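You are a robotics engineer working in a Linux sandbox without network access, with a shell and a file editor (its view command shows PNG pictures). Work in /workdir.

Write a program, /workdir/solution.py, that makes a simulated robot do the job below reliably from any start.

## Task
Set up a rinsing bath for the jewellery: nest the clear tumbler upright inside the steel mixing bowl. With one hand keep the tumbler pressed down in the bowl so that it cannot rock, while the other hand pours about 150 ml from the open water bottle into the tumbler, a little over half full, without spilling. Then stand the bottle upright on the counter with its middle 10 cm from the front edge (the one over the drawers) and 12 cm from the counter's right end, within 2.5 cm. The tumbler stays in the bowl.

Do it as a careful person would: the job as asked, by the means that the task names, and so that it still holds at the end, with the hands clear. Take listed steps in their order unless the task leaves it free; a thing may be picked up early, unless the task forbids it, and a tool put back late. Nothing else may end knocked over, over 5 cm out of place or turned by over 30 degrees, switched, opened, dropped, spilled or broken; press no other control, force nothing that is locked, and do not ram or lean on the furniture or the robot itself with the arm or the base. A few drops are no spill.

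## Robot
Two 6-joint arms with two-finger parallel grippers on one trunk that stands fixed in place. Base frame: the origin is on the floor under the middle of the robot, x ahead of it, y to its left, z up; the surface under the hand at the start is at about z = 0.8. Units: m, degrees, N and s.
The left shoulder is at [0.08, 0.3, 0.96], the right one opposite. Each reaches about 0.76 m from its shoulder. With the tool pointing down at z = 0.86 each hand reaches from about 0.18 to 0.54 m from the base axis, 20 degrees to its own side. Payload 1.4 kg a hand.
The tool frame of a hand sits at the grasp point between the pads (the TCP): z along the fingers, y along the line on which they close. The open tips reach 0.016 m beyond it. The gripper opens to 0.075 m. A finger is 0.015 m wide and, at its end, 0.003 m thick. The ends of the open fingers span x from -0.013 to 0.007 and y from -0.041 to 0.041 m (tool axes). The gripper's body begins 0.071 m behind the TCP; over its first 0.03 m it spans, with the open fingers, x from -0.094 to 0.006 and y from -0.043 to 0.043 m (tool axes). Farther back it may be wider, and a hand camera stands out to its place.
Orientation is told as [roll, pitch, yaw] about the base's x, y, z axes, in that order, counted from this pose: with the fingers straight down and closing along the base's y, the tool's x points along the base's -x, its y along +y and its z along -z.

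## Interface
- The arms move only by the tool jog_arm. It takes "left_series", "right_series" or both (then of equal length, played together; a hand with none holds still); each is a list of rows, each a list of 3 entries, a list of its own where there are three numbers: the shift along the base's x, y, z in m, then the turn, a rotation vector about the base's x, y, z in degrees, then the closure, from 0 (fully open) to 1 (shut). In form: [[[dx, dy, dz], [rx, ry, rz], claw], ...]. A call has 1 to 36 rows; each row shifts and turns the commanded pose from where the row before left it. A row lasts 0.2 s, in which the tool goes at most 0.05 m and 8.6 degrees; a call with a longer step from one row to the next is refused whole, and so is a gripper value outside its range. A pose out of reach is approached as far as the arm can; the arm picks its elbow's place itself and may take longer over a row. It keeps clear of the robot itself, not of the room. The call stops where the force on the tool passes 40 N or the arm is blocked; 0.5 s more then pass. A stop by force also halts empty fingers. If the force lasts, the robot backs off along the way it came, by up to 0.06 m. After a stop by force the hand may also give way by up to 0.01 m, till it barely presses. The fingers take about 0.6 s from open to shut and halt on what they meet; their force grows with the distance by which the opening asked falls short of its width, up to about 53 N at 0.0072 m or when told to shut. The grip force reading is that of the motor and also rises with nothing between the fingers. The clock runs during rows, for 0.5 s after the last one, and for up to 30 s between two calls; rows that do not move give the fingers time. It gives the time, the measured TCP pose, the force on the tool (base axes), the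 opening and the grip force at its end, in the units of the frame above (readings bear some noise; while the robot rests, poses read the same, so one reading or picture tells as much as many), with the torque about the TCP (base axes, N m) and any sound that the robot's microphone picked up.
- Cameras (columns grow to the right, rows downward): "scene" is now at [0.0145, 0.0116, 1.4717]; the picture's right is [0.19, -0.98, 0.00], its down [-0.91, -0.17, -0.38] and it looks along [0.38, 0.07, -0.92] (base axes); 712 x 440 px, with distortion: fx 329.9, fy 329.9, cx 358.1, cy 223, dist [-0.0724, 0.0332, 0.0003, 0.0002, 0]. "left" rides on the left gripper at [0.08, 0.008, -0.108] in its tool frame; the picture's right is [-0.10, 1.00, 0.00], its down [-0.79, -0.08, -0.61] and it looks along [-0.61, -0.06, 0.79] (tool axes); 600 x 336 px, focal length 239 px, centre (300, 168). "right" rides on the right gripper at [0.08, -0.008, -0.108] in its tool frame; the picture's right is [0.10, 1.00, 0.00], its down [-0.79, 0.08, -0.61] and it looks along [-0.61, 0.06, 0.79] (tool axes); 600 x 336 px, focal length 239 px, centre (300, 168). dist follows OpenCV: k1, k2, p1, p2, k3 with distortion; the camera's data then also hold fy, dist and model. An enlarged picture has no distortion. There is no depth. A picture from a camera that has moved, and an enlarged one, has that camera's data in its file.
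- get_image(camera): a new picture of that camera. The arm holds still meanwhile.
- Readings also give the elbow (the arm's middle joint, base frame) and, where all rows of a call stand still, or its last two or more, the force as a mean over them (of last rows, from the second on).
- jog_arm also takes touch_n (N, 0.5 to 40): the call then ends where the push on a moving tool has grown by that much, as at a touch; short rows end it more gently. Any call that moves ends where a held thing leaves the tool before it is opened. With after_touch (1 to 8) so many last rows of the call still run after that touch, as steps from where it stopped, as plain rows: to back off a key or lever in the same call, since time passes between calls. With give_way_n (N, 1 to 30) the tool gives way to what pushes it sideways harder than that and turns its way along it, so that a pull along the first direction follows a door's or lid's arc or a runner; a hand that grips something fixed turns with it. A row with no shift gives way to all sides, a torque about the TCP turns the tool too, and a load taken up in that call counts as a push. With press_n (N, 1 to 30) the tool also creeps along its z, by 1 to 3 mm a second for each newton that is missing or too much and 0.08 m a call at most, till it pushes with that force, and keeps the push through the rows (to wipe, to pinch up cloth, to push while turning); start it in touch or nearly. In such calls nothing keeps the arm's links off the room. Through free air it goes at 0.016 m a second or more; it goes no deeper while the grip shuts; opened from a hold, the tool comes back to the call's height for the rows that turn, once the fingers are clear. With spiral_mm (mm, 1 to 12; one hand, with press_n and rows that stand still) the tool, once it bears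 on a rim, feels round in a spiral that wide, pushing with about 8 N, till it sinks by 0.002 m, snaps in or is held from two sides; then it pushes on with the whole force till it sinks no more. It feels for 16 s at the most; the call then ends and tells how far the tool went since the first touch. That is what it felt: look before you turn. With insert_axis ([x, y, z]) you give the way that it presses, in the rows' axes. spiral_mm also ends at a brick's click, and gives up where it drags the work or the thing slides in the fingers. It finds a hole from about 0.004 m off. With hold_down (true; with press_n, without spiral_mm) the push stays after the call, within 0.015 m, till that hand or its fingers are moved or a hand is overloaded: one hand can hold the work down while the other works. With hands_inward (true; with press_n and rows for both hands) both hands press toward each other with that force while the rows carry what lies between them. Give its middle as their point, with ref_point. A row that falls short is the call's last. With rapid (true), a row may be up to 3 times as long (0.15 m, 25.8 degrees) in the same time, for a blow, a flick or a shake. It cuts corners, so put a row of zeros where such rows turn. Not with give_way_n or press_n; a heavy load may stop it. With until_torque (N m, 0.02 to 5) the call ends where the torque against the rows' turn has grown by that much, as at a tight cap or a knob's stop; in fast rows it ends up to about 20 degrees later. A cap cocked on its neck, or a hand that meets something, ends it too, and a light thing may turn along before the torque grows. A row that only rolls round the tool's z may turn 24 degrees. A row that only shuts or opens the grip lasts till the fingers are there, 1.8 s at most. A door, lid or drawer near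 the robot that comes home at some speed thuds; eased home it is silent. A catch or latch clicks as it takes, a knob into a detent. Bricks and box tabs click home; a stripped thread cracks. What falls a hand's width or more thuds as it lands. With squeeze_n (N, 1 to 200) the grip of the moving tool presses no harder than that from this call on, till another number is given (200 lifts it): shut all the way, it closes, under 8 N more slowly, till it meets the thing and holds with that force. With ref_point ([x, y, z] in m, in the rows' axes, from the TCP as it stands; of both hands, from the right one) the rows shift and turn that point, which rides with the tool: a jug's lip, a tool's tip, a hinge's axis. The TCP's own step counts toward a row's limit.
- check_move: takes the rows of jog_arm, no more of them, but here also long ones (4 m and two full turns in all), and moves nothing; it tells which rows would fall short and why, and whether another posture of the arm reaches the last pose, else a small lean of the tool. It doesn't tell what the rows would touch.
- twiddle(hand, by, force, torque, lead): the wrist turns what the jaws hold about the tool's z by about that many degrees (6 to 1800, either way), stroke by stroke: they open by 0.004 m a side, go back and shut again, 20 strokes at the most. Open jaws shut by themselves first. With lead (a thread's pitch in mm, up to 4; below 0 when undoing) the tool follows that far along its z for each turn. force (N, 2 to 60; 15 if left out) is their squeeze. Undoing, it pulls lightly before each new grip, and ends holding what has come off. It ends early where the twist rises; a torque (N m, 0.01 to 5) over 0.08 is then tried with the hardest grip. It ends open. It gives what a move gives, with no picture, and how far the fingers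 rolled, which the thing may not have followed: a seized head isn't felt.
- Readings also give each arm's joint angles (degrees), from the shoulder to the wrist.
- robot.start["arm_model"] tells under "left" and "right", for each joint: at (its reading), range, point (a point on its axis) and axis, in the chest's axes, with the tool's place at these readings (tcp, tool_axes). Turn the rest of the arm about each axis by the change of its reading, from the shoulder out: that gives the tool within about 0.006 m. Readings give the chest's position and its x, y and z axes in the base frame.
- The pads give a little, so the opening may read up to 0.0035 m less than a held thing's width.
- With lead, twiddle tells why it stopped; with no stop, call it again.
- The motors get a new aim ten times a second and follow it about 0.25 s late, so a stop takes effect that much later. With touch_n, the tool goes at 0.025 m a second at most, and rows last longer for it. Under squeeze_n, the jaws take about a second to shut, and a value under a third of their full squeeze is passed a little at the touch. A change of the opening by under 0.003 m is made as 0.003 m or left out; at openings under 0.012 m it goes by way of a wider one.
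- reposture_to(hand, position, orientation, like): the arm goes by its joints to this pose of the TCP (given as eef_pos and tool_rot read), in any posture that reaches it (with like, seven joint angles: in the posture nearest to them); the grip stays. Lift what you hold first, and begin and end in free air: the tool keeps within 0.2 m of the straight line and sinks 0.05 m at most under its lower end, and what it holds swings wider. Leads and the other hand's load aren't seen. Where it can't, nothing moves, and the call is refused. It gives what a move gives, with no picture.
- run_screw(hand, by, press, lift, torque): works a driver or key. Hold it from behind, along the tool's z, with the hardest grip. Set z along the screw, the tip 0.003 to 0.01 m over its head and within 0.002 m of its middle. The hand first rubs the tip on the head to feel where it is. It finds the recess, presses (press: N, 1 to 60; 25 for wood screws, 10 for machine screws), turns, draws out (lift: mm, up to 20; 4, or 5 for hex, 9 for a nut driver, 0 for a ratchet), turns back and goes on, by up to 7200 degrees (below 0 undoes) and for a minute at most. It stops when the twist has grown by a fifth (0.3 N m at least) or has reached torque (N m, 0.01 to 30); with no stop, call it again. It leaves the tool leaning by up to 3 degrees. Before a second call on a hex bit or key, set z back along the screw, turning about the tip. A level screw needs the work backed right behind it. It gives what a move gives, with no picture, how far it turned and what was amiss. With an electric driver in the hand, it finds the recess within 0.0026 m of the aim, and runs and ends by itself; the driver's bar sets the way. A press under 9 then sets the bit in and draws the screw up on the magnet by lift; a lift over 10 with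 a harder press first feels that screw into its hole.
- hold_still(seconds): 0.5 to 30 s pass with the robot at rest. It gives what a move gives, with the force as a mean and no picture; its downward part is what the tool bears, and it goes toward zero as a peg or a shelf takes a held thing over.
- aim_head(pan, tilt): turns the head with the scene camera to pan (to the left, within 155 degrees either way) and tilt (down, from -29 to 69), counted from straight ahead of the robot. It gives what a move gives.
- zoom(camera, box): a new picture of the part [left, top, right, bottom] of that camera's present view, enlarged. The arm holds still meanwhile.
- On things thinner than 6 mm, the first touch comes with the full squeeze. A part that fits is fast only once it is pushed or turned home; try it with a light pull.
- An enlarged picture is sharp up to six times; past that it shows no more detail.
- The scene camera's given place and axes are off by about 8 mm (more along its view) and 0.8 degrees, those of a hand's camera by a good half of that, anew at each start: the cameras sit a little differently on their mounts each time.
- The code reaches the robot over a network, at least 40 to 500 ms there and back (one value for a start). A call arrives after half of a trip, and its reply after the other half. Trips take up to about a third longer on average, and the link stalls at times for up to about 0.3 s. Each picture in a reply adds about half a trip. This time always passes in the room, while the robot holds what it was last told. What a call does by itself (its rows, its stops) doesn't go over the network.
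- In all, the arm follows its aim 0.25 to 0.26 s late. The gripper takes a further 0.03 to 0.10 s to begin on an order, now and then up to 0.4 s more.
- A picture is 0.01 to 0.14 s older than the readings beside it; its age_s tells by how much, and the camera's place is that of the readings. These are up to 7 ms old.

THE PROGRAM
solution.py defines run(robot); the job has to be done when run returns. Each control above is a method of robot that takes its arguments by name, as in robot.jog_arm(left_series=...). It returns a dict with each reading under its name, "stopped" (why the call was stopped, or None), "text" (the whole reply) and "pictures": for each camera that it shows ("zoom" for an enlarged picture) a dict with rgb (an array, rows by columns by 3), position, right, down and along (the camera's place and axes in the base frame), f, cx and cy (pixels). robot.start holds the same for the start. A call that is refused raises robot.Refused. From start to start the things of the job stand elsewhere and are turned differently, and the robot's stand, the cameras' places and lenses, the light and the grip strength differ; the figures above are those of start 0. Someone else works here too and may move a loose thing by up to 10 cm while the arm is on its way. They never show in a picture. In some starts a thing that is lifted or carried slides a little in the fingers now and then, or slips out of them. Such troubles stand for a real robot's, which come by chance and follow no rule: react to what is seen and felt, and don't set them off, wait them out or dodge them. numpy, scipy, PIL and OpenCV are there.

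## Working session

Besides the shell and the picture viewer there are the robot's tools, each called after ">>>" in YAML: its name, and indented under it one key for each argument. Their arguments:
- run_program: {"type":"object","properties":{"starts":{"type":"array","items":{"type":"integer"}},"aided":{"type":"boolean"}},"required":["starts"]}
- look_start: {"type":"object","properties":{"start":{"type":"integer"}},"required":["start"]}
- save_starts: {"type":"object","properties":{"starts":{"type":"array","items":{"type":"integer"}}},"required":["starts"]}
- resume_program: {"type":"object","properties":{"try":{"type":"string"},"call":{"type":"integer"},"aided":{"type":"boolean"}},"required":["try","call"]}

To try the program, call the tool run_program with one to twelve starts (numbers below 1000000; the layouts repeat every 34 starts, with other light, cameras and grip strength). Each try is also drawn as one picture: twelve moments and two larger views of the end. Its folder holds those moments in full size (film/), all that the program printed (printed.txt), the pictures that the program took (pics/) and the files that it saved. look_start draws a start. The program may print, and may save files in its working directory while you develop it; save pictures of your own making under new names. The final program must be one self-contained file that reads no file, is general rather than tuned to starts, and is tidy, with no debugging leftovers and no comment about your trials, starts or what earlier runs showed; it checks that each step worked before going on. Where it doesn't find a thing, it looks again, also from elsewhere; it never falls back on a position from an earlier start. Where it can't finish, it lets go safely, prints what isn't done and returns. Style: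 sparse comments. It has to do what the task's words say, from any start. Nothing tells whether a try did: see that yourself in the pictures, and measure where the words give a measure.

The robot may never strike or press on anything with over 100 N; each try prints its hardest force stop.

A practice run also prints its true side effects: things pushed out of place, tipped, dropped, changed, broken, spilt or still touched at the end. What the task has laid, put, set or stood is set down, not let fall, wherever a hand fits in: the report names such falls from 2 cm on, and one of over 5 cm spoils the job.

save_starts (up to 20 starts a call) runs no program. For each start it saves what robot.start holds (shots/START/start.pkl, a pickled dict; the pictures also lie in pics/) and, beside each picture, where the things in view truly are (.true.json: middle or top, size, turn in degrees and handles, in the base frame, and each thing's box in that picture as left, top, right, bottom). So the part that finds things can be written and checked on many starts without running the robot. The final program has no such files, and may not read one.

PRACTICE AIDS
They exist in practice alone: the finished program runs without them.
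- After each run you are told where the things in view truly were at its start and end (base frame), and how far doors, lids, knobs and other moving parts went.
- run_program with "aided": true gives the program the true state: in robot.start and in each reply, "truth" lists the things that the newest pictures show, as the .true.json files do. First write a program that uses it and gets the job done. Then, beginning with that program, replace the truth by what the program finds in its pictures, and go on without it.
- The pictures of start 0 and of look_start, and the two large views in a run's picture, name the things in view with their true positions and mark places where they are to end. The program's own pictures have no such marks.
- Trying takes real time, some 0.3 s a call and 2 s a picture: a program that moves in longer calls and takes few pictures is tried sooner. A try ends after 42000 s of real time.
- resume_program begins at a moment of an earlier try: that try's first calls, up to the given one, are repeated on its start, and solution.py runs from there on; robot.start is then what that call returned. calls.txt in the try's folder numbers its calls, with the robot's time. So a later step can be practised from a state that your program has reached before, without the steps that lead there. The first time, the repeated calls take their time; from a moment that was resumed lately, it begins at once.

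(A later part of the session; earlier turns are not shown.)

>>> run_program:
  starts: [3061,3062,3064,3068,3070,3074,3076,3079,3082,3086,3088,3093]

```text
start 3061: the program ran to its end; ended at 601 s after 268 calls; force stops 0; side effects: none; picture: runs/025_start3061/film.png
truly, at the start (base frame, m): tumbler middle [0.462, 0.273, 0.846], turned 150.0 degrees; wash bowl top [0.434, 0.017, 0.804], turned -100.0 degrees; water bottle middle [0.458, -0.214, 0.906], turned -40.0 degrees; counter packing end top [0.49, -0.03, 0.8], turned -90.0 degrees; lid middle [0.56, -0.25, 0.806], turned -90.0 degrees; wash bowl middle [0.434, 0.017, 0.835], turned -100.0 degrees; top right drawer middle [0.541, 0.431, 0.667], slid to 0.0 (shut 0.0, open 0.36); ring box lid middle [0.669, -0.362, 0.84], turned to -0.0 degrees (shut 0.0, open 100.0); ring box middle [0.67, -0.362, 0.818], turned -90.0 degrees; receipt pad middle [0.665, 0.38, 0.802], turned -90.0 degrees; long gift box lid middle [0.672, -0.195, 0.879], turned to -0.0 degrees (shut 0.0, open 100.0); counter scale tare button middle [0.649, 0.14, 0.819], slid to -0.0 (shut 0.0, open 0.002); long gift box middle [0.672, -0.195, 0.837], turned -90.0 degrees; clear key middle [0.647, 0.057, 0.815], slid to -0.0 (shut 0.0, open 0.002); ink pad middle [0.669, 0.505, 0.806], turned -90.0 degrees; plus key middle [0.647, -0.036, 0.815], slid to -0.0 (shut 0.0, open 0.002)
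truly, at the end (base frame, m): tumbler middle [0.43, 0.017, 0.85], turned 137.0 degrees; wash bowl top [0.434, 0.017, 0.804], turned -100.0 degrees; water bottle middle [0.453, -0.279, 0.906], turned -47.0 degrees; counter packing end top [0.49, -0.03, 0.8], turned -90.0 degrees; wash bowl middle [0.434, 0.017, 0.835], turned -100.0 degrees; lid middle [0.56, -0.25, 0.806], turned -90.0 degrees; counter scale tare button middle [0.649, 0.14, 0.819], slid to -0.0 (shut 0.0, open 0.002)
truly, parts that move: top right drawer slides from 0 (shut) to 360 (open) mm: 0 at the start, 0 to 0 on the way, 0 at the end; ring box lid turns from 0 (shut) to 100 (open) degrees: -0 at the start, -0 to -0 on the way, -0 at the end; long gift box lid turns from 0 (shut) to 100 (open) degrees: -0 at the start, -0 to -0 on the way, -0 at the end; counter scale tare button slides from 0 (shut) to 2 (open) mm: -0 at the start, -0 to -0 on the way, -0 at the end; clear key slides from 0 (shut) to 2 (open) mm: -0 at the start, -0 to -0 on the way, -0 at the end; plus key slides from 0 (shut) to 2 (open) mm: -0 at the start, -0 to -0 on the way, -0 at the end; 0 key slides from 0 (shut) to 2 (open) mm: -0 at the start, -0 to -0 on the way, -0 at the end; 1 key slides from 0 (shut) to 2 (open) mm: -0 at the start, -0 to -0 on the way, -0 at the end
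the tumbler is not where it was seen; trying again
the bottle has slid too far in the fingers; trying again
Done. The tumbler holds about 152 ml.

start 3062: the program ran to its end; ended at 445 s after 207 calls; force stops 0; side effects: none; picture: runs/025_start3062/film.png
truly, at the start (base frame, m): tumbler middle [0.599, 0.223, 0.846], turned 3.0 degrees; wash bowl top [0.613, 0.015, 0.804], turned -88.0 degrees; water bottle middle [0.647, -0.165, 0.906], turned -45.0 degrees; counter packing end top [0.59, -0.03, 0.8], turned -90.0 degrees; lid middle [0.66, -0.25, 0.806], turned -90.0 degrees; top right drawer middle [0.641, 0.431, 0.667], slid to 0.0 (shut 0.0, open 0.36); wash bowl middle [0.613, 0.015, 0.835], turned -88.0 degrees; ring box lid middle [0.769, -0.362, 0.84], turned to -0.0 degrees (shut 0.0, open 100.0); ring box middle [0.77, -0.362, 0.818], turned -90.0 degrees; receipt pad middle [0.765, 0.38, 0.802], turned -90.0 degrees; long gift box lid middle [0.772, -0.195, 0.879], turned to -0.0 degrees (shut 0.0, open 100.0); long gift box middle [0.772, -0.195, 0.837], turned -90.0 degrees; counter scale tare button middle [0.749, 0.14, 0.819], slid to -0.0 (shut 0.0, open 0.002); ink pad middle [0.769, 0.505, 0.806], turned -90.0 degrees; clear key middle [0.747, 0.057, 0.815], slid to -0.0 (shut 0.0, open 0.002); plus key middle [0.747, -0.036, 0.815], slid to -0.0 (shut 0.0, open 0.002)
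truly, at the end (base frame, m): tumbler middle [0.611, 0.014, 0.85], turned -14.0 degrees; wash bowl top [0.613, 0.015, 0.804], turned -88.0 degrees; water bottle middle [0.546, -0.282, 0.906], turned -56.0 degrees; counter packing end top [0.59, -0.03, 0.8], turned -90.0 degrees; wash bowl middle [0.613, 0.015, 0.835], turned -88.0 degrees
truly, parts that move: top right drawer slides from 0 (shut) to 360 (open) mm: 0 at the start, 0 to 0 on the way, 0 at the end; ring box lid turns from 0 (shut) to 100 (open) degrees: -0 at the start, -0 to -0 on the way, -0 at the end; long gift box lid turns from 0 (shut) to 100 (open) degrees: -0 at the start, -0 to -0 on the way, -0 at the end; counter scale tare button slides from 0 (shut) to 2 (open) mm: -0 at the start, -0 to -0 on the way, -0 at the end; clear key slides from 0 (shut) to 2 (open) mm: -0 at the start, -0 to -0 on the way, -0 at the end; plus key slides from 0 (shut) to 2 (open) mm: -0 at the start, -0 to -0 on the way, -0 at the end; 0 key slides from 0 (shut) to 2 (open) mm: -0 at the start, -0 to -0 on the way, -0 at the end; 1 key slides from 0 (shut) to 2 (open) mm: -0 at the start, -0 to -0 on the way, -0 at the end
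Done. The tumbler holds about 140 ml.

start 3064: the program ran to its end; ended at 613 s after 304 calls; force stops 0; side effects: none; picture: runs/025_start3064/film.png
truly, at the start (base frame, m): tumbler middle [0.516, 0.216, 0.846], turned 161.0 degrees; wash bowl top [0.487, 0.033, 0.804], turned -65.0 degrees; water bottle middle [0.481, -0.231, 0.906], turned 25.0 degrees; counter packing end top [0.54, 0.02, 0.8], turned -90.0 degrees; wash bowl middle [0.487, 0.033, 0.835], turned -65.0 degrees; counter scale tare button middle [0.699, 0.19, 0.819], slid to -0.0 (shut 0.0, open 0.002); lid middle [0.61, -0.2, 0.806], turned -90.0 degrees; top right drawer middle [0.591, 0.481, 0.667], slid to 0.0 (shut 0.0, open 0.36); receipt pad middle [0.715, 0.43, 0.802], turned -90.0 degrees; clear key middle [0.697, 0.106, 0.815], slid to -0.0 (shut 0.0, open 0.002); 0 key middle [0.697, 0.075, 0.815], slid to -0.0 (shut 0.0, open 0.002); 1 key middle [0.727, 0.106, 0.815], slid to -0.0 (shut 0.0, open 0.002); counter scale middle [0.785, 0.245, 0.809], turned -90.0 degrees; equals key middle [0.697, 0.044, 0.815], slid to -0.0 (shut 0.0, open 0.002); 2 key middle [0.727, 0.075, 0.815], slid to -0.0 (shut 0.0, open 0.002); 4 key middle [0.757, 0.106, 0.815], slid to -0.0 (shut 0.0, open 0.002)
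truly, at the end (base frame, m): tumbler middle [0.485, 0.03, 0.85], turned 138.0 degrees; water bottle middle [0.498, -0.23, 0.906], turned 13.0 degrees; counter packing end top [0.54, 0.02, 0.8], turned -90.0 degrees; wash bowl middle [0.487, 0.033, 0.835], turned -65.0 degrees; lid middle [0.61, -0.2, 0.806], turned -90.0 degrees
truly, parts that move: counter scale tare button slides from 0 (shut) to 2 (open) mm: -0 at the start, -0 to -0 on the way, -0 at the end; top right drawer slides from 0 (shut) to 360 (open) mm: 0 at the start, 0 to 0 on the way, 0 at the end; clear key slides from 0 (shut) to 2 (open) mm: -0 at the start, -0 to -0 on the way, -0 at the end; 0 key slides from 0 (shut) to 2 (open) mm: -0 at the start, -0 to -0 on the way, -0 at the end; 1 key slides from 0 (shut) to 2 (open) mm: -0 at the start, -0 to -0 on the way, -0 at the end; equals key slides from 0 (shut) to 2 (open) mm: -0 at the start, -0 to -0 on the way, -0 at the end; 2 key slides from 0 (shut) to 2 (open) mm: -0 at the start, -0 to -0 on the way, -0 at the end; 4 key slides from 0 (shut) to 2 (open) mm: -0 at the start, -0 to -0 on the way, -0 at the end
Done. The tumbler holds about 140 ml.

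start 3068: the program ran to its end; ended at 464 s after 216 calls; force stops 0; side effects: none; picture: runs/025_start3068/film.png
truly, at the start (base frame, m): tumbler middle [0.517, 0.18, 0.846], turned -157.0 degrees; wash bowl top [0.539, -0.04, 0.804], turned 4.0 degrees; water bottle middle [0.494, -0.305, 0.906], turned 79.0 degrees; counter packing end top [0.59, -0.08, 0.8], turned -90.0 degrees; top right drawer middle [0.641, 0.381, 0.667], slid to 0.0 (shut 0.0, open 0.36); wash bowl middle [0.539, -0.04, 0.835], turned 4.0 degrees; lid middle [0.66, -0.3, 0.806], turned -90.0 degrees; receipt pad middle [0.765, 0.33, 0.802], turned -90.0 degrees; ink pad middle [0.769, 0.455, 0.806], turned -90.0 degrees; counter scale tare button middle [0.749, 0.09, 0.819], slid to -0.0 (shut 0.0, open 0.002)
truly, at the end (base frame, m): tumbler middle [0.538, -0.043, 0.85], turned -175.0 degrees; water bottle middle [0.545, -0.329, 0.906], turned 74.0 degrees; counter packing end top [0.59, -0.08, 0.8], turned -90.0 degrees; wash bowl middle [0.539, -0.041, 0.835], turned 4.0 degrees
truly, parts that move: top right drawer slides from 0 (shut) to 360 (open) mm: 0 at the start, 0 to 0 on the way, 0 at the end; counter scale tare button slides from 0 (shut) to 2 (open) mm: -0 at the start, -0 to -0 on the way, -0 at the end; clear key slides from 0 (shut) to 2 (open) mm: -0 at the start, -0 to -0 on the way, -0 at the end; 0 key slides from 0 (shut) to 2 (open) mm: -0 at the start, -0 to -0 on the way, -0 at the end; 1 key slides from 0 (shut) to 2 (open) mm: -0 at the start, -0 to -0 on the way, -0 at the end; long gift box lid turns from 0 (shut) to 100 (open) degrees: -0 at the start, -0 to -0 on the way, -0 at the end; plus key slides from 0 (shut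) to 2 (open) mm: -0 at the start, -0 to -0 on the way, -0 at the end; equals key slides from 0 (shut) to 2 (open) mm: -0 at the start, -0 to -0 on the way, -0 at the end
Done. The tumbler holds about 152 ml.

start 3070: the program ran to its end; ended at 1552 s after 731 calls; force stops 0; side effects: none; picture: runs/025_start3070/film.png
truly, at the start (base frame, m): tumbler middle [0.508, 0.323, 0.846], turned -55.0 degrees; wash bowl top [0.526, 0.11, 0.804], turned 25.0 degrees; water bottle middle [0.475, -0.218, 0.906], turned -88.0 degrees; counter packing end top [0.54, 0.02, 0.8], turned -90.0 degrees; lid middle [0.61, -0.2, 0.806], turned -90.0 degrees; top right drawer middle [0.591, 0.481, 0.667], slid to 0.0 (shut 0.0, open 0.36); ring box lid middle [0.719, -0.312, 0.84], turned to -0.0 degrees (shut 0.0, open 100.0); ring box middle [0.72, -0.312, 0.818], turned -90.0 degrees; ink pad middle [0.719, 0.555, 0.806], turned -90.0 degrees; long gift box lid middle [0.722, -0.145, 0.879], turned to -0.0 degrees (shut 0.0, open 100.0)
truly, at the end (base frame, m): tumbler middle [0.528, 0.104, 0.85], turned -50.0 degrees; water bottle middle [0.495, -0.233, 0.906], turned -97.0 degrees; counter packing end top [0.54, 0.02, 0.8], turned -90.0 degrees; wash bowl middle [0.527, 0.108, 0.835], turned 27.0 degrees; lid middle [0.61, -0.2, 0.806], turned -90.0 degrees
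truly, parts that move: top right drawer slides from 0 (shut) to 360 (open) mm: 0 at the start, 0 to 0 on the way, 0 at the end; ring box lid turns from 0 (shut) to 100 (open) degrees: -0 at the start, -0 to -0 on the way, -0 at the end; long gift box lid turns from 0 (shut) to 100 (open) degrees: -0 at the start, -0 to -0 on the way, -0 at the end; counter scale tare button slides from 0 (shut) to 2 (open) mm: -0 at the start, -0 to -0 on the way, -0 at the end; clear key slides from 0 (shut) to 2 (open) mm: -0 at the start, -0 to -0 on the way, -0 at the end; 0 key slides from 0 (shut) to 2 (open) mm: -0 at the start, -0 to -0 on the way, -0 at the end; 1 key slides from 0 (shut) to 2 (open) mm: -0 at the start, -0 to -0 on the way, -0 at the end; equals key slides from 0 (shut) to 2 (open) mm: -0 at the start, -0 to -0 on the way, -0 at the end
the bottle's mouth could not be lined up with the tumbler; trying again
the bottle's mouth could not be lined up with the tumbler; trying again
the bottle's mouth could not be lined up with the tumbler; trying again
Done. The tumbler holds about 143 ml.

start 3074: the program ran to its end; ended at 475 s after 234 calls; force stops 0; side effects: none; picture: runs/025_start3074/film.png
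truly, at the start (base frame, m): tumbler middle [0.649, 0.154, 0.846], turned 20.0 degrees; wash bowl top [0.616, -0.016, 0.804], turned -85.0 degrees; water bottle middle [0.573, -0.247, 0.906], turned -97.0 degrees; counter packing end top [0.59, -0.08, 0.8], turned -90.0 degrees; lid middle [0.66, -0.3, 0.806], turned -90.0 degrees; top right drawer middle [0.641, 0.381, 0.667], slid to 0.0 (shut 0.0, open 0.36); wash bowl middle [0.616, -0.016, 0.835], turned -85.0 degrees; receipt pad middle [0.765, 0.33, 0.802], turned -90.0 degrees; long gift box lid middle [0.772, -0.245, 0.879], turned to -0.0 degrees (shut 0.0, open 100.0); long gift box middle [0.772, -0.245, 0.837], turned -90.0 degrees; ring box lid middle [0.769, -0.412, 0.84], turned to -0.0 degrees (shut 0.0, open 100.0); ring box middle [0.77, -0.412, 0.818], turned -90.0 degrees; ink pad middle [0.769, 0.455, 0.806], turned -90.0 degrees; counter scale tare button middle [0.749, 0.09, 0.819], slid to -0.0 (shut 0.0, open 0.002); plus key middle [0.747, -0.087, 0.815], slid to -0.0 (shut 0.0, open 0.002); minus key middle [0.777, -0.087, 0.815], slid to -0.0 (shut 0.0, open 0.002)
truly, at the end (base frame, m): tumbler middle [0.617, -0.017, 0.85], turned 8.0 degrees; wash bowl top [0.616, -0.016, 0.804], turned -85.0 degrees; water bottle middle [0.543, -0.328, 0.906], turned -107.0 degrees; counter packing end top [0.59, -0.08, 0.8], turned -90.0 degrees
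truly, parts that move: top right drawer slides from 0 (shut) to 360 (open) mm: 0 at the start, 0 to 0 on the way, 0 at the end; long gift box lid turns from 0 (shut) to 100 (open) degrees: -0 at the start, -0 to -0 on the way, -0 at the end; ring box lid turns from 0 (shut) to 100 (open) degrees: -0 at the start, -0 to -0 on the way, -0 at the end; counter scale tare button slides from 0 (shut) to 2 (open) mm: -0 at the start, -0 to -0 on the way, -0 at the end; plus key slides from 0 (shut) to 2 (open) mm: -0 at the start, -0 to -0 on the way, -0 at the end; minus key slides from 0 (shut) to 2 (open) mm: -0 at the start, -0 to -0 on the way, -0 at the end; 1 key slides from 0 (shut) to 2 (open) mm: -0 at the start, -0 to -0 on the way, -0 at the end; clear key slides from 0 (shut) to 2 (open) mm: -0 at the start, -0 to -0 on the way, -0 at the end
Done. The tumbler holds about 136 ml.

start 3076: the program ran to its end; ended at 428 s after 206 calls; force stops 0; side effects: none; picture: runs/025_start3076/film.png
truly, at the start (base frame, m): tumbler middle [0.553, 0.12, 0.846], turned 153.0 degrees; wash bowl top [0.498, -0.064, 0.804], turned -51.0 degrees; water bottle middle [0.454, -0.275, 0.906], turned -144.0 degrees; counter packing end top [0.54, -0.08, 0.8], turned -90.0 degrees; top right drawer middle [0.591, 0.381, 0.667], slid to 0.0 (shut 0.0, open 0.36); wash bowl middle [0.498, -0.064, 0.835], turned -51.0 degrees; lid middle [0.61, -0.3, 0.806], turned -90.0 degrees; receipt pad middle [0.715, 0.33, 0.802], turned -90.0 degrees; counter scale tare button middle [0.699, 0.09, 0.819], slid to -0.0 (shut 0.0, open 0.002); long gift box lid middle [0.722, -0.245, 0.879], turned to -0.0 degrees (shut 0.0, open 100.0); long gift box middle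 [0.722, -0.245, 0.837], turned -90.0 degrees; counter scale middle [0.785, 0.145, 0.809], turned -90.0 degrees; clear key middle [0.697, 0.006, 0.815], slid to -0.0 (shut 0.0, open 0.002); ring box lid middle [0.719, -0.412, 0.84], turned to -0.0 degrees (shut 0.0, open 100.0)
truly, at the end (base frame, m): tumbler middle [0.496, -0.062, 0.85], turned 129.0 degrees; wash bowl top [0.498, -0.064, 0.804], turned -51.0 degrees; water bottle middle [0.498, -0.328, 0.906], turned -176.0 degrees; counter packing end top [0.54, -0.08, 0.8], turned -90.0 degrees; wash bowl middle [0.498, -0.064, 0.835], turned -51.0 degrees; lid middle [0.61, -0.3, 0.806], turned -90.0 degrees
truly, parts that move: top right drawer slides from 0 (shut) to 360 (open) mm: 0 at the start, 0 to 0 on the way, 0 at the end; counter scale tare button slides from 0 (shut) to 2 (open) mm: -0 at the start, -0 to -0 on the way, -0 at the end; long gift box lid turns from 0 (shut) to 100 (open) degrees: -0 at the start, -0 to -0 on the way, -0 at the end; clear key slides from 0 (shut) to 2 (open) mm: -0 at the start, -0 to -0 on the way, -0 at the end; ring box lid turns from 0 (shut) to 100 (open) degrees: -0 at the start, -0 to -0 on the way, -0 at the end; 0 key slides from 0 (shut) to 2 (open) mm: -0 at the start, -0 to -0 on the way, -0 at the end; 1 key slides from 0 (shut) to 2 (open) mm: -0 at the start, -0 to -0 on the way, -0 at the end; equals key slides from 0 (shut) to 2 (open) mm: -0 at the start, -0 to -0 on the way, -0 at the end
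Done. The tumbler holds about 153 ml.

start 3079: the program ran to its end; ended at 789 s after 368 calls; force stops 0; side effects: none; picture: runs/025_start3079/film.png
truly, at the start (base frame, m): tumbler middle [0.498, 0.253, 0.846], turned 161.0 degrees; water bottle middle [0.529, -0.226, 0.906], turned -30.0 degrees; counter packing end top [0.54, 0.02, 0.8], turned -90.0 degrees; lid middle [0.61, -0.2, 0.806], turned -90.0 degrees; wash bowl middle [0.476, 0.015, 0.835], turned 1.0 degrees; ring box lid middle [0.719, -0.312, 0.84], turned to -0.0 degrees (shut 0.0, open 100.0); counter scale tare button middle [0.699, 0.19, 0.819], slid to -0.0 (shut 0.0, open 0.002); ring box middle [0.72, -0.312, 0.818], turned -90.0 degrees; top right drawer middle [0.591, 0.481, 0.667], slid to 0.0 (shut 0.0, open 0.36); receipt pad middle [0.715, 0.43, 0.802], turned -90.0 degrees; long gift box lid middle [0.722, -0.145, 0.879], turned to -0.0 degrees (shut 0.0, open 100.0); long gift box middle [0.722, -0.145, 0.837], turned -90.0 degrees; clear key middle [0.697, 0.107, 0.815], slid to -0.0 (shut 0.0, open 0.002); 0 key middle [0.697, 0.076, 0.815], slid to -0.0 (shut 0.0, open 0.002); 1 key middle [0.727, 0.107, 0.815], slid to -0.0 (shut 0.0, open 0.002); counter scale middle [0.785, 0.245, 0.809], turned -90.0 degrees
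truly, at the end (base frame, m): tumbler middle [0.475, 0.01, 0.85], turned 124.0 degrees; water bottle middle [0.506, -0.23, 0.906], turned -6.0 degrees; counter packing end top [0.54, 0.02, 0.8], turned -90.0 degrees; wash bowl middle [0.476, 0.014, 0.835], turned 2.0 degrees; lid middle [0.61, -0.2, 0.806], turned -90.0 degrees
truly, parts that move: ring box lid turns from 0 (shut) to 100 (open) degrees: -0 at the start, -0 to -0 on the way, -0 at the end; counter scale tare button slides from 0 (shut) to 2 (open) mm: -0 at the start, -0 to -0 on the way, -0 at the end; top right drawer slides from 0 (shut) to 360 (open) mm: 0 at the start, 0 to 0 on the way, 0 at the end; long gift box lid turns from 0 (shut) to 100 (open) degrees: -0 at the start, -0 to -0 on the way, -0 at the end; clear key slides from 0 (shut) to 2 (open) mm: -0 at the start, -0 to -0 on the way, -0 at the end; 0 key slides from 0 (shut) to 2 (open) mm: -0 at the start, -0 to -0 on the way, -0 at the end; 1 key slides from 0 (shut) to 2 (open) mm: -0 at the start, -0 to -0 on the way, -0 at the end; plus key slides from 0 (shut) to 2 (open) mm: -0 at the start, -0 to -0 on the way, -0 at the end
the left hand was stopped: stopped in row 8 (left hand): the held thing left the tool; the commanded pose is now the measured one; trying again
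the tumbler is not where it was seen; trying again
the bottle has slid too far in the fingers; trying again
the bottle did not come up; trying again
the bottle did not come up; trying again
Done. The tumbler holds about 140 ml.

start 3082: the program ran to its end; ended at 482 s after 216 calls; force stops 0; side effects: none; picture: runs/025_start3082/film.png
truly, at the start (base frame, m): tumbler middle [0.596, 0.095, 0.846], turned -79.0 degrees; wash bowl top [0.477, -0.075, 0.804], turned 179.0 degrees; water bottle middle [0.519, -0.296, 0.906], turned 116.0 degrees; counter packing end top [0.54, -0.08, 0.8], turned -90.0 degrees; wash bowl middle [0.477, -0.075, 0.835], turned 179.0 degrees; top right drawer middle [0.591, 0.381, 0.667], slid to 0.0 (shut 0.0, open 0.36); lid middle [0.61, -0.3, 0.806], turned -90.0 degrees; receipt pad middle [0.715, 0.33, 0.802], turned -90.0 degrees; ink pad middle [0.719, 0.455, 0.806], turned -90.0 degrees; counter scale tare button middle [0.699, 0.09, 0.819], slid to -0.0 (shut 0.0, open 0.002); rubber stamp middle [0.8, 0.335, 0.839], turned -90.0 degrees; long gift box lid middle [0.722, -0.245, 0.879], turned to -0.0 degrees (shut 0.0, open 100.0); counter scale middle [0.785, 0.145, 0.809], turned -90.0 degrees; clear key middle [0.697, 0.006, 0.815], slid to -0.0 (shut 0.0, open 0.002); long gift box middle [0.722, -0.245, 0.837], turned -90.0 degrees; ink pad lid middle [0.791, 0.455, 0.804], turned to 178.0 degrees (shut 0.0, open 178.0)
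truly, at the end (base frame, m): tumbler middle [0.475, -0.074, 0.85], turned -100.0 degrees; wash bowl top [0.477, -0.075, 0.804], turned 179.0 degrees; water bottle middle [0.499, -0.329, 0.906], turned 112.0 degrees; counter packing end top [0.54, -0.08, 0.8], turned -90.0 degrees; wash bowl middle [0.477, -0.075, 0.835], turned 179.0 degrees; lid middle [0.61, -0.3, 0.806], turned -90.0 degrees
truly, parts that move: top right drawer slides from 0 (shut) to 360 (open) mm: 0 at the start, 0 to 0 on the way, 0 at the end; counter scale tare button slides from 0 (shut) to 2 (open) mm: -0 at the start, -0 to -0 on the way, -0 at the end; long gift box lid turns from 0 (shut) to 100 (open) degrees: -0 at the start, -0 to -0 on the way, -0 at the end; clear key slides from 0 (shut) to 2 (open) mm: -0 at the start, -0 to -0 on the way, -0 at the end; ink pad lid turns from 0 (shut) to 178 (open) degrees: 178 at the start, 178 to 178 on the way, 178 at the end; ring box lid turns from 0 (shut) to 100 (open) degrees: -0 at the start, -0 to -0 on the way, -0 at the end; 0 key slides from 0 (shut) to 2 (open) mm: -0 at the start, -0 to -0 on the way, -0 at the end; 1 key slides from 0 (shut) to 2 (open) mm: -0 at the start, -0 to -0 on the way, -0 at the end
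Done. The tumbler holds about 149 ml.

start 3086: the program ran to its end; ended at 1471 s after 708 calls; force stops 0; side effects: none; picture: runs/025_start3086/film.png
truly, at the start (base frame, m): tumbler middle [0.458, 0.252, 0.846], turned 9.0 degrees; wash bowl top [0.554, 0.026, 0.804], turned 10.0 degrees; water bottle middle [0.591, -0.205, 0.906], turned -71.0 degrees; counter packing end top [0.54, -0.08, 0.8], turned -90.0 degrees; lid middle [0.61, -0.3, 0.806], turned -90.0 degrees; long gift box lid middle [0.722, -0.245, 0.879], turned to -0.0 degrees (shut 0.0, open 100.0); long gift box middle [0.722, -0.245, 0.837], turned -90.0 degrees; ring box middle [0.72, -0.412, 0.818], turned -90.0 degrees; wash bowl middle [0.554, 0.026, 0.835], turned 10.0 degrees; top right drawer middle [0.591, 0.381, 0.667], slid to 0.0 (shut 0.0, open 0.36); plus key middle [0.697, -0.087, 0.815], slid to -0.0 (shut 0.0, open 0.002); equals key middle [0.697, -0.056, 0.815], slid to -0.0 (shut 0.0, open 0.002); minus key middle [0.727, -0.087, 0.815], slid to -0.0 (shut 0.0, open 0.002); 0 key middle [0.697, -0.025, 0.815], slid to -0.0 (shut 0.0, open 0.002); 3 key middle [0.727, -0.056, 0.815], slid to -0.0 (shut 0.0, open 0.002); receipt pad middle [0.715, 0.33, 0.802], turned -90.0 degrees
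truly, at the end (base frame, m): tumbler middle [0.556, 0.026, 0.85], turned -2.0 degrees; water bottle middle [0.498, -0.331, 0.906], turned -79.0 degrees; counter packing end top [0.54, -0.08, 0.8], turned -90.0 degrees; wash bowl middle [0.554, 0.026, 0.835], turned 10.0 degrees; lid middle [0.61, -0.3, 0.806], turned -90.0 degrees
truly, parts that move: long gift box lid turns from 0 (shut) to 100 (open) degrees: -0 at the start, -0 to -0 on the way, -0 at the end; top right drawer slides from 0 (shut) to 360 (open) mm: 0 at the start, 0 to 0 on the way, 0 at the end; plus key slides from 0 (shut) to 2 (open) mm: -0 at the start, -0 to -0 on the way, -0 at the end; equals key slides from 0 (shut) to 2 (open) mm: -0 at the start, -0 to -0 on the way, -0 at the end; minus key slides from 0 (shut) to 2 (open) mm: -0 at the start, -0 to -0 on the way, -0 at the end; 0 key slides from 0 (shut) to 2 (open) mm: -0 at the start, -0 to -0 on the way, -0 at the end; 3 key slides from 0 (shut) to 2 (open) mm: -0 at the start, -0 to -0 on the way, -0 at the end; times key slides from 0 (shut) to 2 (open) mm: -0 at the start, -0 to -0 on the way, -0 at the end
the tumbler is not where it was seen; trying again
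the bottle has slid too far in the fingers; trying again
the bottle did not come up; trying again
the bottle has slid too far in the fingers; trying again
the bottle has slid too far in the fingers; trying again
Done. The tumbler holds about 142 ml.

start 3088: the program ran to its end; ended at 823 s after 369 calls; force stops 0; side effects: none; picture: runs/025_start3088/film.png
truly, at the start (base frame, m): tumbler middle [0.553, 0.278, 0.846], turned -155.0 degrees; wash bowl top [0.527, -0.002, 0.804], turned 76.0 degrees; water bottle middle [0.481, -0.228, 0.906], turned -128.0 degrees; counter packing end top [0.54, -0.03, 0.8], turned -90.0 degrees; lid middle [0.61, -0.25, 0.806], turned -90.0 degrees; top right drawer middle [0.591, 0.431, 0.667], slid to 0.0 (shut 0.0, open 0.36); wash bowl middle [0.527, -0.002, 0.835], turned 76.0 degrees; receipt pad middle [0.715, 0.38, 0.802], turned -90.0 degrees; counter scale tare button middle [0.699, 0.14, 0.819], slid to -0.0 (shut 0.0, open 0.002); ink pad middle [0.719, 0.505, 0.806], turned -90.0 degrees; clear key middle [0.697, 0.056, 0.815], slid to -0.0 (shut 0.0, open 0.002); counter scale middle [0.785, 0.195, 0.809], turned -90.0 degrees; 0 key middle [0.697, 0.025, 0.815], slid to -0.0 (shut 0.0, open 0.002); rubber stamp middle [0.8, 0.385, 0.839], turned -90.0 degrees; 1 key middle [0.727, 0.056, 0.815], slid to -0.0 (shut 0.0, open 0.002); ring box lid middle [0.719, -0.362, 0.84], turned to -0.0 degrees (shut 0.0, open 100.0)
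truly, at the end (base frame, m): tumbler middle [0.525, -0.001, 0.85], turned 176.0 degrees; water bottle middle [0.495, -0.283, 0.906], turned -128.0 degrees; wash bowl middle [0.527, -0.002, 0.835], turned 76.0 degrees; lid middle [0.61, -0.25, 0.806], turned -90.0 degrees
truly, parts that move: top right drawer slides from 0 (shut) to 360 (open) mm: 0 at the start, 0 to 0 on the way, 0 at the end; counter scale tare button slides from 0 (shut) to 2 (open) mm: -0 at the start, -0 to -0 on the way, -0 at the end; clear key slides from 0 (shut) to 2 (open) mm: -0 at the start, -0 to -0 on the way, -0 at the end; 0 key slides from 0 (shut) to 2 (open) mm: -0 at the start, -0 to -0 on the way, -0 at the end; 1 key slides from 0 (shut) to 2 (open) mm: -0 at the start, -0 to -0 on the way, -0 at the end; ring box lid turns from 0 (shut) to 100 (open) degrees: -0 at the start, -0 to -0 on the way, -0 at the end; long gift box lid turns from 0 (shut) to 100 (open) degrees: -0 at the start, -0 to -0 on the way, -0 at the end; equals key slides from 0 (shut) to 2 (open) mm: -0 at the start, -0 to -0 on the way, -0 at the end
the bottle has slid too far in the fingers; trying again
Done. The tumbler holds about 155 ml.

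start 3093: the program ran to its end; ended at 823 s after 379 calls; force stops 0; side effects: none; picture: runs/025_start3093/film.png
truly, at the start (base frame, m): tumbler middle [0.58, 0.135, 0.846], turned 14.0 degrees; wash bowl top [0.464, -0.022, 0.804], turned -176.0 degrees; water bottle middle [0.432, -0.183, 0.906], turned 148.0 degrees; counter packing end top [0.54, -0.03, 0.8], turned -90.0 degrees; lid middle [0.61, -0.25, 0.806], turned -90.0 degrees; wash bowl middle [0.464, -0.022, 0.835], turned -176.0 degrees; top right drawer middle [0.591, 0.431, 0.667], slid to 0.0 (shut 0.0, open 0.36); ring box lid middle [0.719, -0.362, 0.84], turned to -0.0 degrees (shut 0.0, open 100.0); ring box middle [0.72, -0.362, 0.818], turned -90.0 degrees; receipt pad middle [0.715, 0.38, 0.802], turned -90.0 degrees; long gift box lid middle [0.722, -0.195, 0.879], turned to -0.0 degrees (shut 0.0, open 100.0); counter scale tare button middle [0.699, 0.14, 0.819], slid to -0.0 (shut 0.0, open 0.002); long gift box middle [0.722, -0.195, 0.837], turned -90.0 degrees; ink pad middle [0.719, 0.505, 0.806], turned -90.0 degrees; clear key middle [0.697, 0.057, 0.815], slid to -0.0 (shut 0.0, open 0.002); plus key middle [0.697, -0.036, 0.815], slid to -0.0 (shut 0.0, open 0.002)
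truly, at the end (base frame, m): tumbler middle [0.464, -0.021, 0.85], turned 3.0 degrees; wash bowl top [0.464, -0.022, 0.804], turned -176.0 degrees; water bottle middle [0.499, -0.279, 0.906], turned 108.0 degrees; counter packing end top [0.54, -0.03, 0.8], turned -90.0 degrees; wash bowl middle [0.464, -0.022, 0.835], turned -176.0 degrees; lid middle [0.61, -0.25, 0.806], turned -90.0 degrees
truly, parts that move: top right drawer slides from 0 (shut) to 360 (open) mm: 0 at the start, 0 to 0 on the way, 0 at the end; ring box lid turns from 0 (shut) to 100 (open) degrees: -0 at the start, -0 to -0 on the way, -0 at the end; long gift box lid turns from 0 (shut) to 100 (open) degrees: -0 at the start, -0 to -0 on the way, -0 at the end; counter scale tare button slides from 0 (shut) to 2 (open) mm: -0 at the start, -0 to -0 on the way, -0 at the end; clear key slides from 0 (shut) to 2 (open) mm: -0 at the start, -0 to -0 on the way, -0 at the end; plus key slides from 0 (shut) to 2 (open) mm: -0 at the start, -0 to -0 on the way, -0 at the end; equals key slides from 0 (shut) to 2 (open) mm: -0 at the start, -0 to -0 on the way, -0 at the end; minus key slides from 0 (shut) to 2 (open) mm: -0 at the start, -0 to -0 on the way, -0 at the end
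the left hand was stopped: stopped in row 11 (left hand): the held thing left the tool; the commanded pose is now the measured one; trying again
the bottle has slid too far in the fingers; trying again
the bottle has slid too far in the fingers; trying again
Done. The tumbler holds about 147 ml.
```

```bash
cd /workdir; cmp final.py solution.py && echo "solution.py = final build"; python - <<'E'
import numpy as np
# start: packing-end top, bottle at end, tumbler at end, bowl at end
D={3061:((.49,-.03),(.453,-.279),(.43,.017),(.434,.017)),3062:((.59,-.03),(.546,-.282),(.611,.014),(.613,.015)),
3064:((.54,.02),(.498,-.23),(.485,.03),(.487,.033)),3068:((.59,-.08),(.545,-.329),(.538,-.043),(.539,-.041)),
3070:((.54,.02),(.495,-.233),(.528,.104),(.527,.108)),3074:((.59,-.08),(.543,-.328),(.617,-.017),(.616,-.016)),
3076:((.54,-.08),(.498,-.328),(.496,-.062),(.498,-.064)),3079:((.54,.02),(.506,-.23),(.475,.01),(.476,.014)),
3082:((.54,-.08),(.499,-.329),(.475,-.074),(.477,-.075)),3086:((.54,-.08),(.498,-.331),(.556,.026),(.554,.026)),
3088:((.54,-.03),(.495,-.283),(.525,-.001),(.527,-.002)),3093:((.54,-.03),(.499,-.279),(.464,-.021),(.464,-.022))}
for s,(c,b,t,w) in D.items():
    print(s,'bottle off goal %.1f mm'%(1000*np.linalg.norm(np.array(b)-c-np.array([-.04,-.25]))),' tumbler off bowl middle %.1f mm'%(1000*np.linalg.norm(np.subtract(t,w))))
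E
python dev/finlev.py $(cd runs; ls -d 025_*)
python - <<'E'
import glob,cv2,numpy as np
ims=[]
for d in sorted(glob.glob('/workdir/runs/025_*')):
    fs=sorted(glob.glob(d+'/pics/*zoom*.png'),key=lambda f:int(f.split('/')[-1].split('_')[0]))
    im=cv2.imread(fs[-1]); h,w=im.shape[:2]; im=im[:,w//2-h//2:w//2+h//2]; im=cv2.resize(im,(320,320))
    cv2.putText(im,d[-4:],(5,22),0,.7,(0,0,255),2); ims.append(im)
cv2.imwrite('/workdir/view/end025.png',np.vstack([np.hstack(ims[i:i+4]) for i in (0,4,8)]))
E
```

```text
solution.py = final build
3061 bottle off goal 3.2 mm  tumbler off bowl middle 4.0 mm
3062 bottle off goal 4.5 mm  tumbler off bowl middle 2.2 mm
3064 bottle off goal 2.0 mm  tumbler off bowl middle 3.6 mm
3068 bottle off goal 5.1 mm  tumbler off bowl middle 2.2 mm
3070 bottle off goal 5.8 mm  tumbler off bowl middle 4.1 mm
3074 bottle off goal 7.3 mm  tumbler off bowl middle 1.4 mm
3076 bottle off goal 2.8 mm  tumbler off bowl middle 2.8 mm
3079 bottle off goal 6.0 mm  tumbler off bowl middle 4.1 mm
3082 bottle off goal 1.4 mm  tumbler off bowl middle 2.2 mm
3086 bottle off goal 2.2 mm  tumbler off bowl middle 2.0 mm
3088 bottle off goal 5.8 mm  tumbler off bowl middle 2.2 mm
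3093 bottle off goal 1.4 mm  tumbler off bowl middle 1.0 mm
025_start3061 ['R115', 'R155', 'R155', 'L152']
025_start3062 ['R144', 'R141', 'R140', 'L139']
025_start3064 ['R137', 'R136', 'R137', 'R140', 'R139', 'R137', 'L136']
025_start3068 ['R148', 'R152', 'R152', 'L152']
025_start3070 ['R135', 'R135', 'R138', 'R136', 'R136', 'R139', 'R142', 'R137', 'R138', 'R141', 'R136', 'R136', 'R142', 'R136', 'R138', 'R140', 'R136', 'R141', 'L143']
025_start3074 ['R141', 'R139', 'R140', 'L136']
025_start3076 ['R153', 'R154', 'R154', 'L153']
025_start3079 ['R142', 'R146', 'R143', 'L139']
025_start3082 ['R137', 'R143', 'R142', 'L149']
025_start3086 ['R116', 'R117', 'R121', 'R116', 'R120', 'R119', 'R135', 'R136', 'R135', 'R136', 'RNone', 'R136', 'R136', 'R136', 'R136', 'R139', 'R141', 'R137', 'L141']
025_start3088 ['R130', 'R129', 'R133', 'R152', 'R155', 'R156', 'L154']
025_start3093 ['R143', 'R142', 'R145', 'L145']
```

View /workdir/view/end025.png

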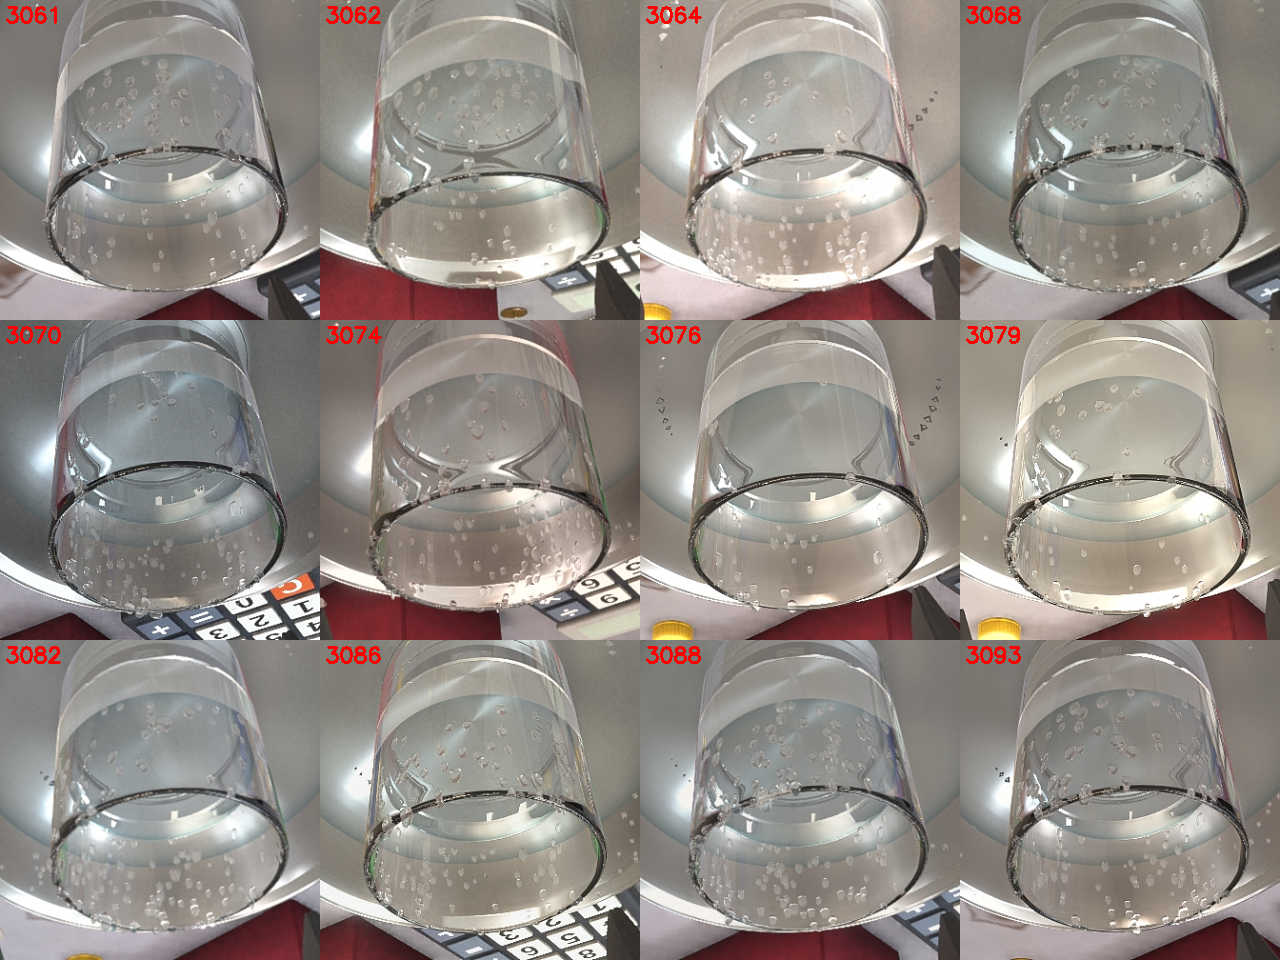

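View /workdir/runs/025_start3070/film.png

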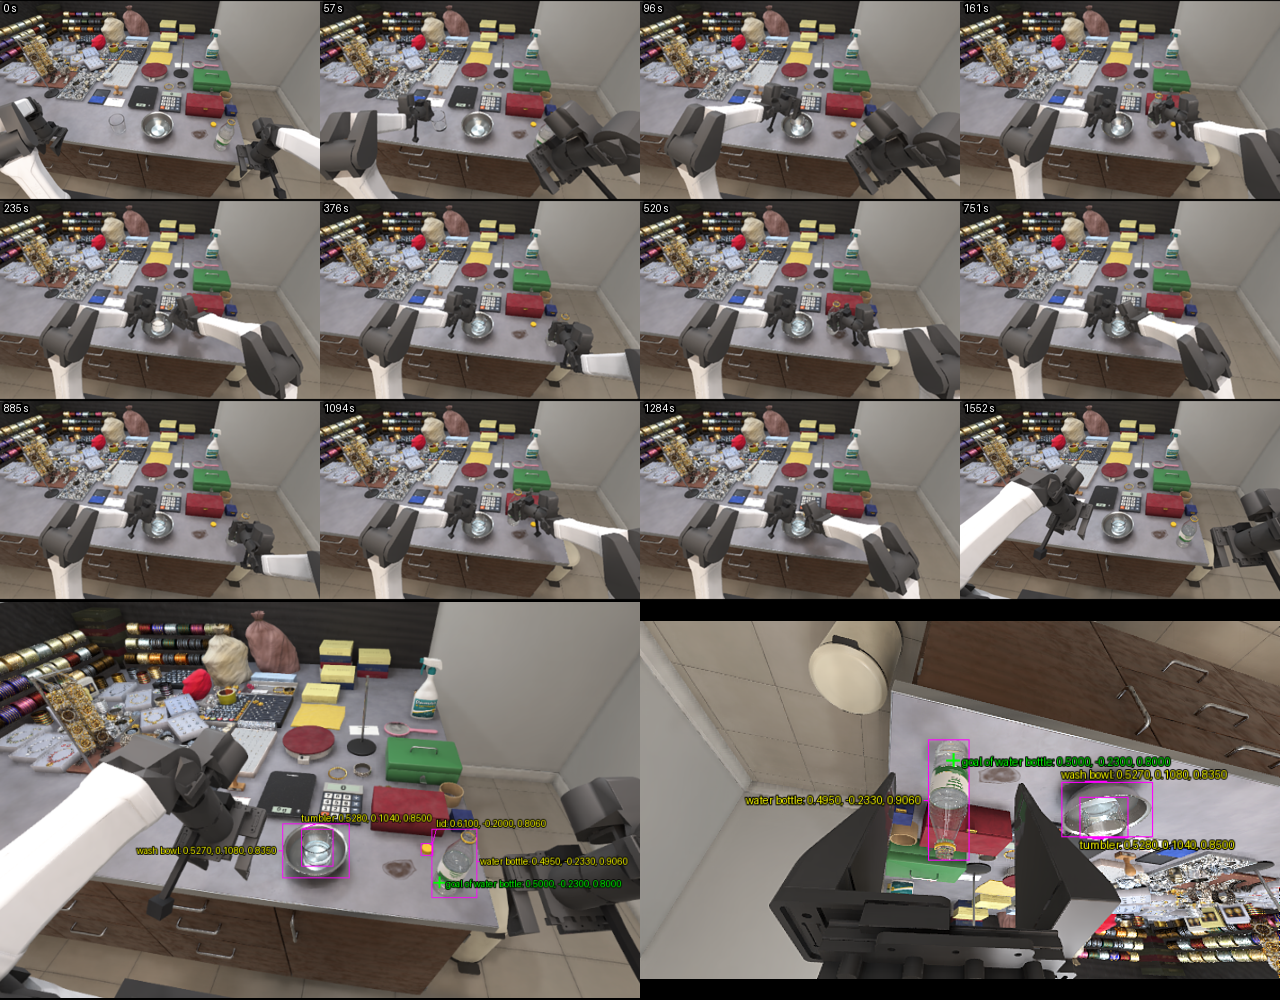

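View /workdir/runs/025_start3086/film.png

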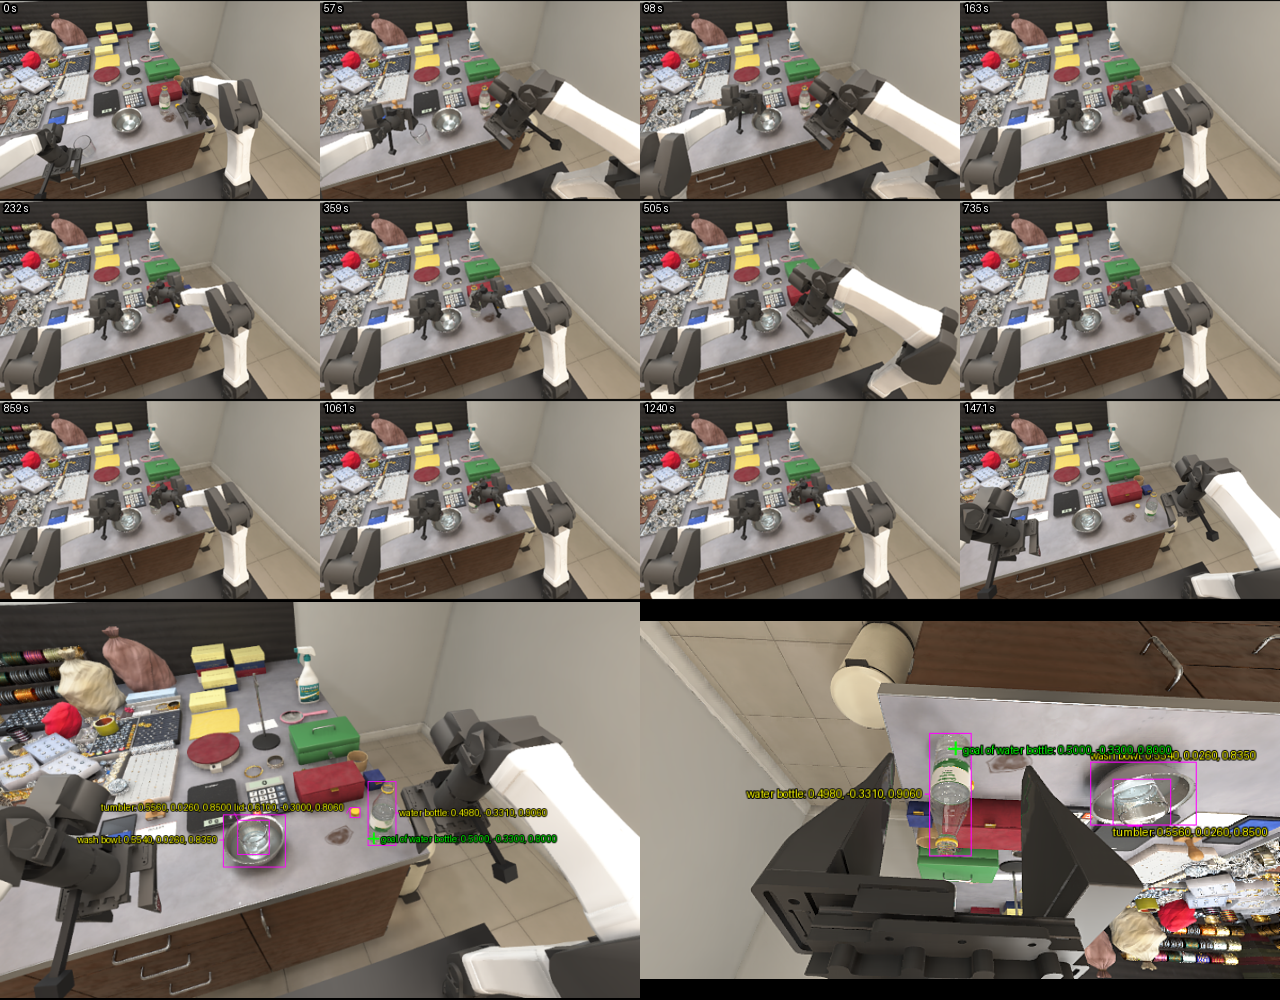

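```bash
cd /workdir; d=runs/025_start3070; ls $d; head -c 1500 $d/calls.txt; echo; ls $d/pics | grep -c png; ls $d/pics | grep png | sort -n | tr '\n' ' ' | sed 's/.png//g' | cut -c1-3500
```

```text
calls.txt
film
film.png
pics
printed.txt
solution.py
1 0.1 s get_image
2 0.5 s get_image
3 4.6 s jog_arm
4 8.6 s jog_arm
5 14.3 s jog_arm
6 14.6 s get_image
7 17.9 s jog_arm
8 18.1 s get_image
9 21.5 s jog_arm
10 21.7 s get_image
11 25.4 s jog_arm
12 25.6 s get_image
13 32.7 s jog_arm
14 32.9 s get_image
15 38.1 s jog_arm
16 39.6 s jog_arm
17 41.0 s jog_arm
18 41.2 s get_image
19 43.0 s jog_arm
20 44.3 s jog_arm
21 45.7 s jog_arm
22 47.8 s jog_arm
23 50.6 s jog_arm
24 53.9 s jog_arm
25 56.9 s jog_arm
26 57.1 s get_image
27 59.9 s jog_arm
28 62.1 s jog_arm
29 65.2 s jog_arm
30 66.8 s jog_arm
31 67.0 s get_image
32 69.9 s jog_arm
33 70.1 s get_image
34 72.3 s jog_arm
35 73.6 s jog_arm
36 77.4 s jog_arm
37 79.1 s jog_arm
38 80.7 s jog_arm
39 83.2 s jog_arm
40 84.8 s jog_arm
41 90.0 s jog_arm
42 90.2 s get_image
43 95.6 s jog_arm
44 98.1 s jog_arm
45 99.5 s jog_arm
46 99.7 s get_image
47 101.3 s jog_arm
48 102.6 s jog_arm
49 104.8 s jog_arm
50 106.1 s jog_arm
51 107.5 s jog_arm
52 110.0 s jog_arm
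53 114.4 s jog_arm
54 118.0 s jog_arm
55 118.2 s get_image
56 126.3 s jog_arm
57 127.6 s jog_arm
58 127.9 s get_image
59 131.3 s jog_arm
60 132.6 s jog_arm
61 132.8 s get_image
62 135.3 s jog_arm
63 135.5 s get_image
64 137.9 s jog_arm
65 139.8 s jog_arm
66 140.1 s get_image
67 143.8 s jog_arm
68 144.1 s get_image
69 145.8 s jog_arm
70 147.3 s jog_arm
71 148.9 s jog_arm
72 150.4 s jog_arm
73 152.0 s jog_arm
74 153.6 s jog_arm
75 155.1 s jog_arm
76 156.7 s jog_arm
77 157.8 s jog_arm
78 160.8 s jog_arm
79 162.1 s jog_arm
80 162.4 s get_image
195
000_left 000_right 000_scene 001_left 002_right 008_left 010_left 013_right 015_right 018_left 023_left 034_right 040_right 043_left 055_left 060_left 072_right 076_right 079_right 082_right 085_right 088_right 102_right 122_left 123_zoom 125_left 126_zoom 128_right 131_right 134_right 138_right 156_left 157_zoom 159_right 161_right 165_right 168_right 183_right 197_right 208_right 209_zoom 211_right 212_zoom 214_right 215_zoom 217_right 221_right 224_right 226_right 229_right 231_right 244_right 261_left 262_zoom 264_left 265_zoom 267_left 268_zoom 272_left 273_zoom 275_left 276_zoom 278_left 279_zoom 281_right 294_right 302_right 303_zoom 305_right 306_zoom 308_right 309_zoom 311_right 315_right 318_right 320_right 323_right 325_right 339_right 355_left 356_zoom 358_left 359_zoom 361_right 363_right 367_right 370_right 386_left 387_zoom 389_right 391_right 395_right 398_right 412_right 425_right 433_right 434_zoom 436_right 437_zoom 439_right 440_zoom 442_right 445_right 448_right 451_right 455_right 458_right 471_right 487_left 488_zoom 490_left 491_zoom 493_left 494_zoom 496_left 497_zoom 499_left 500_zoom 502_left 503_zoom 505_right 519_right 526_right 527_zoom 529_right 530_zoom 532_right 533_zoom 535_right 538_right 540_right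 542_right 546_right 548_right 560_right 576_left 577_zoom 579_left 580_zoom 582_left 583_zoom 585_left 586_zoom 588_left 589_zoom 591_left 592_zoom 594_right 609_right 620_right 621_zoom 623_right 624_zoom 626_right 627_zoom 629_right 632_right 634_right 636_right 639_right 641_right 654_right 669_left 670_zoom 672_left 673_zoom 675_right 678_right 681_right 684_right 699_left 700_zoom 703_right 705_right 708_right 711_right 724_right 738_right 746_right 747_zoom 749_right 750_zoom 752_right 753_zoom 755_right 758_right 760_right 762_right 765_right 767_right 768_right 777_right 784_right 790_left 791_zoom 
```

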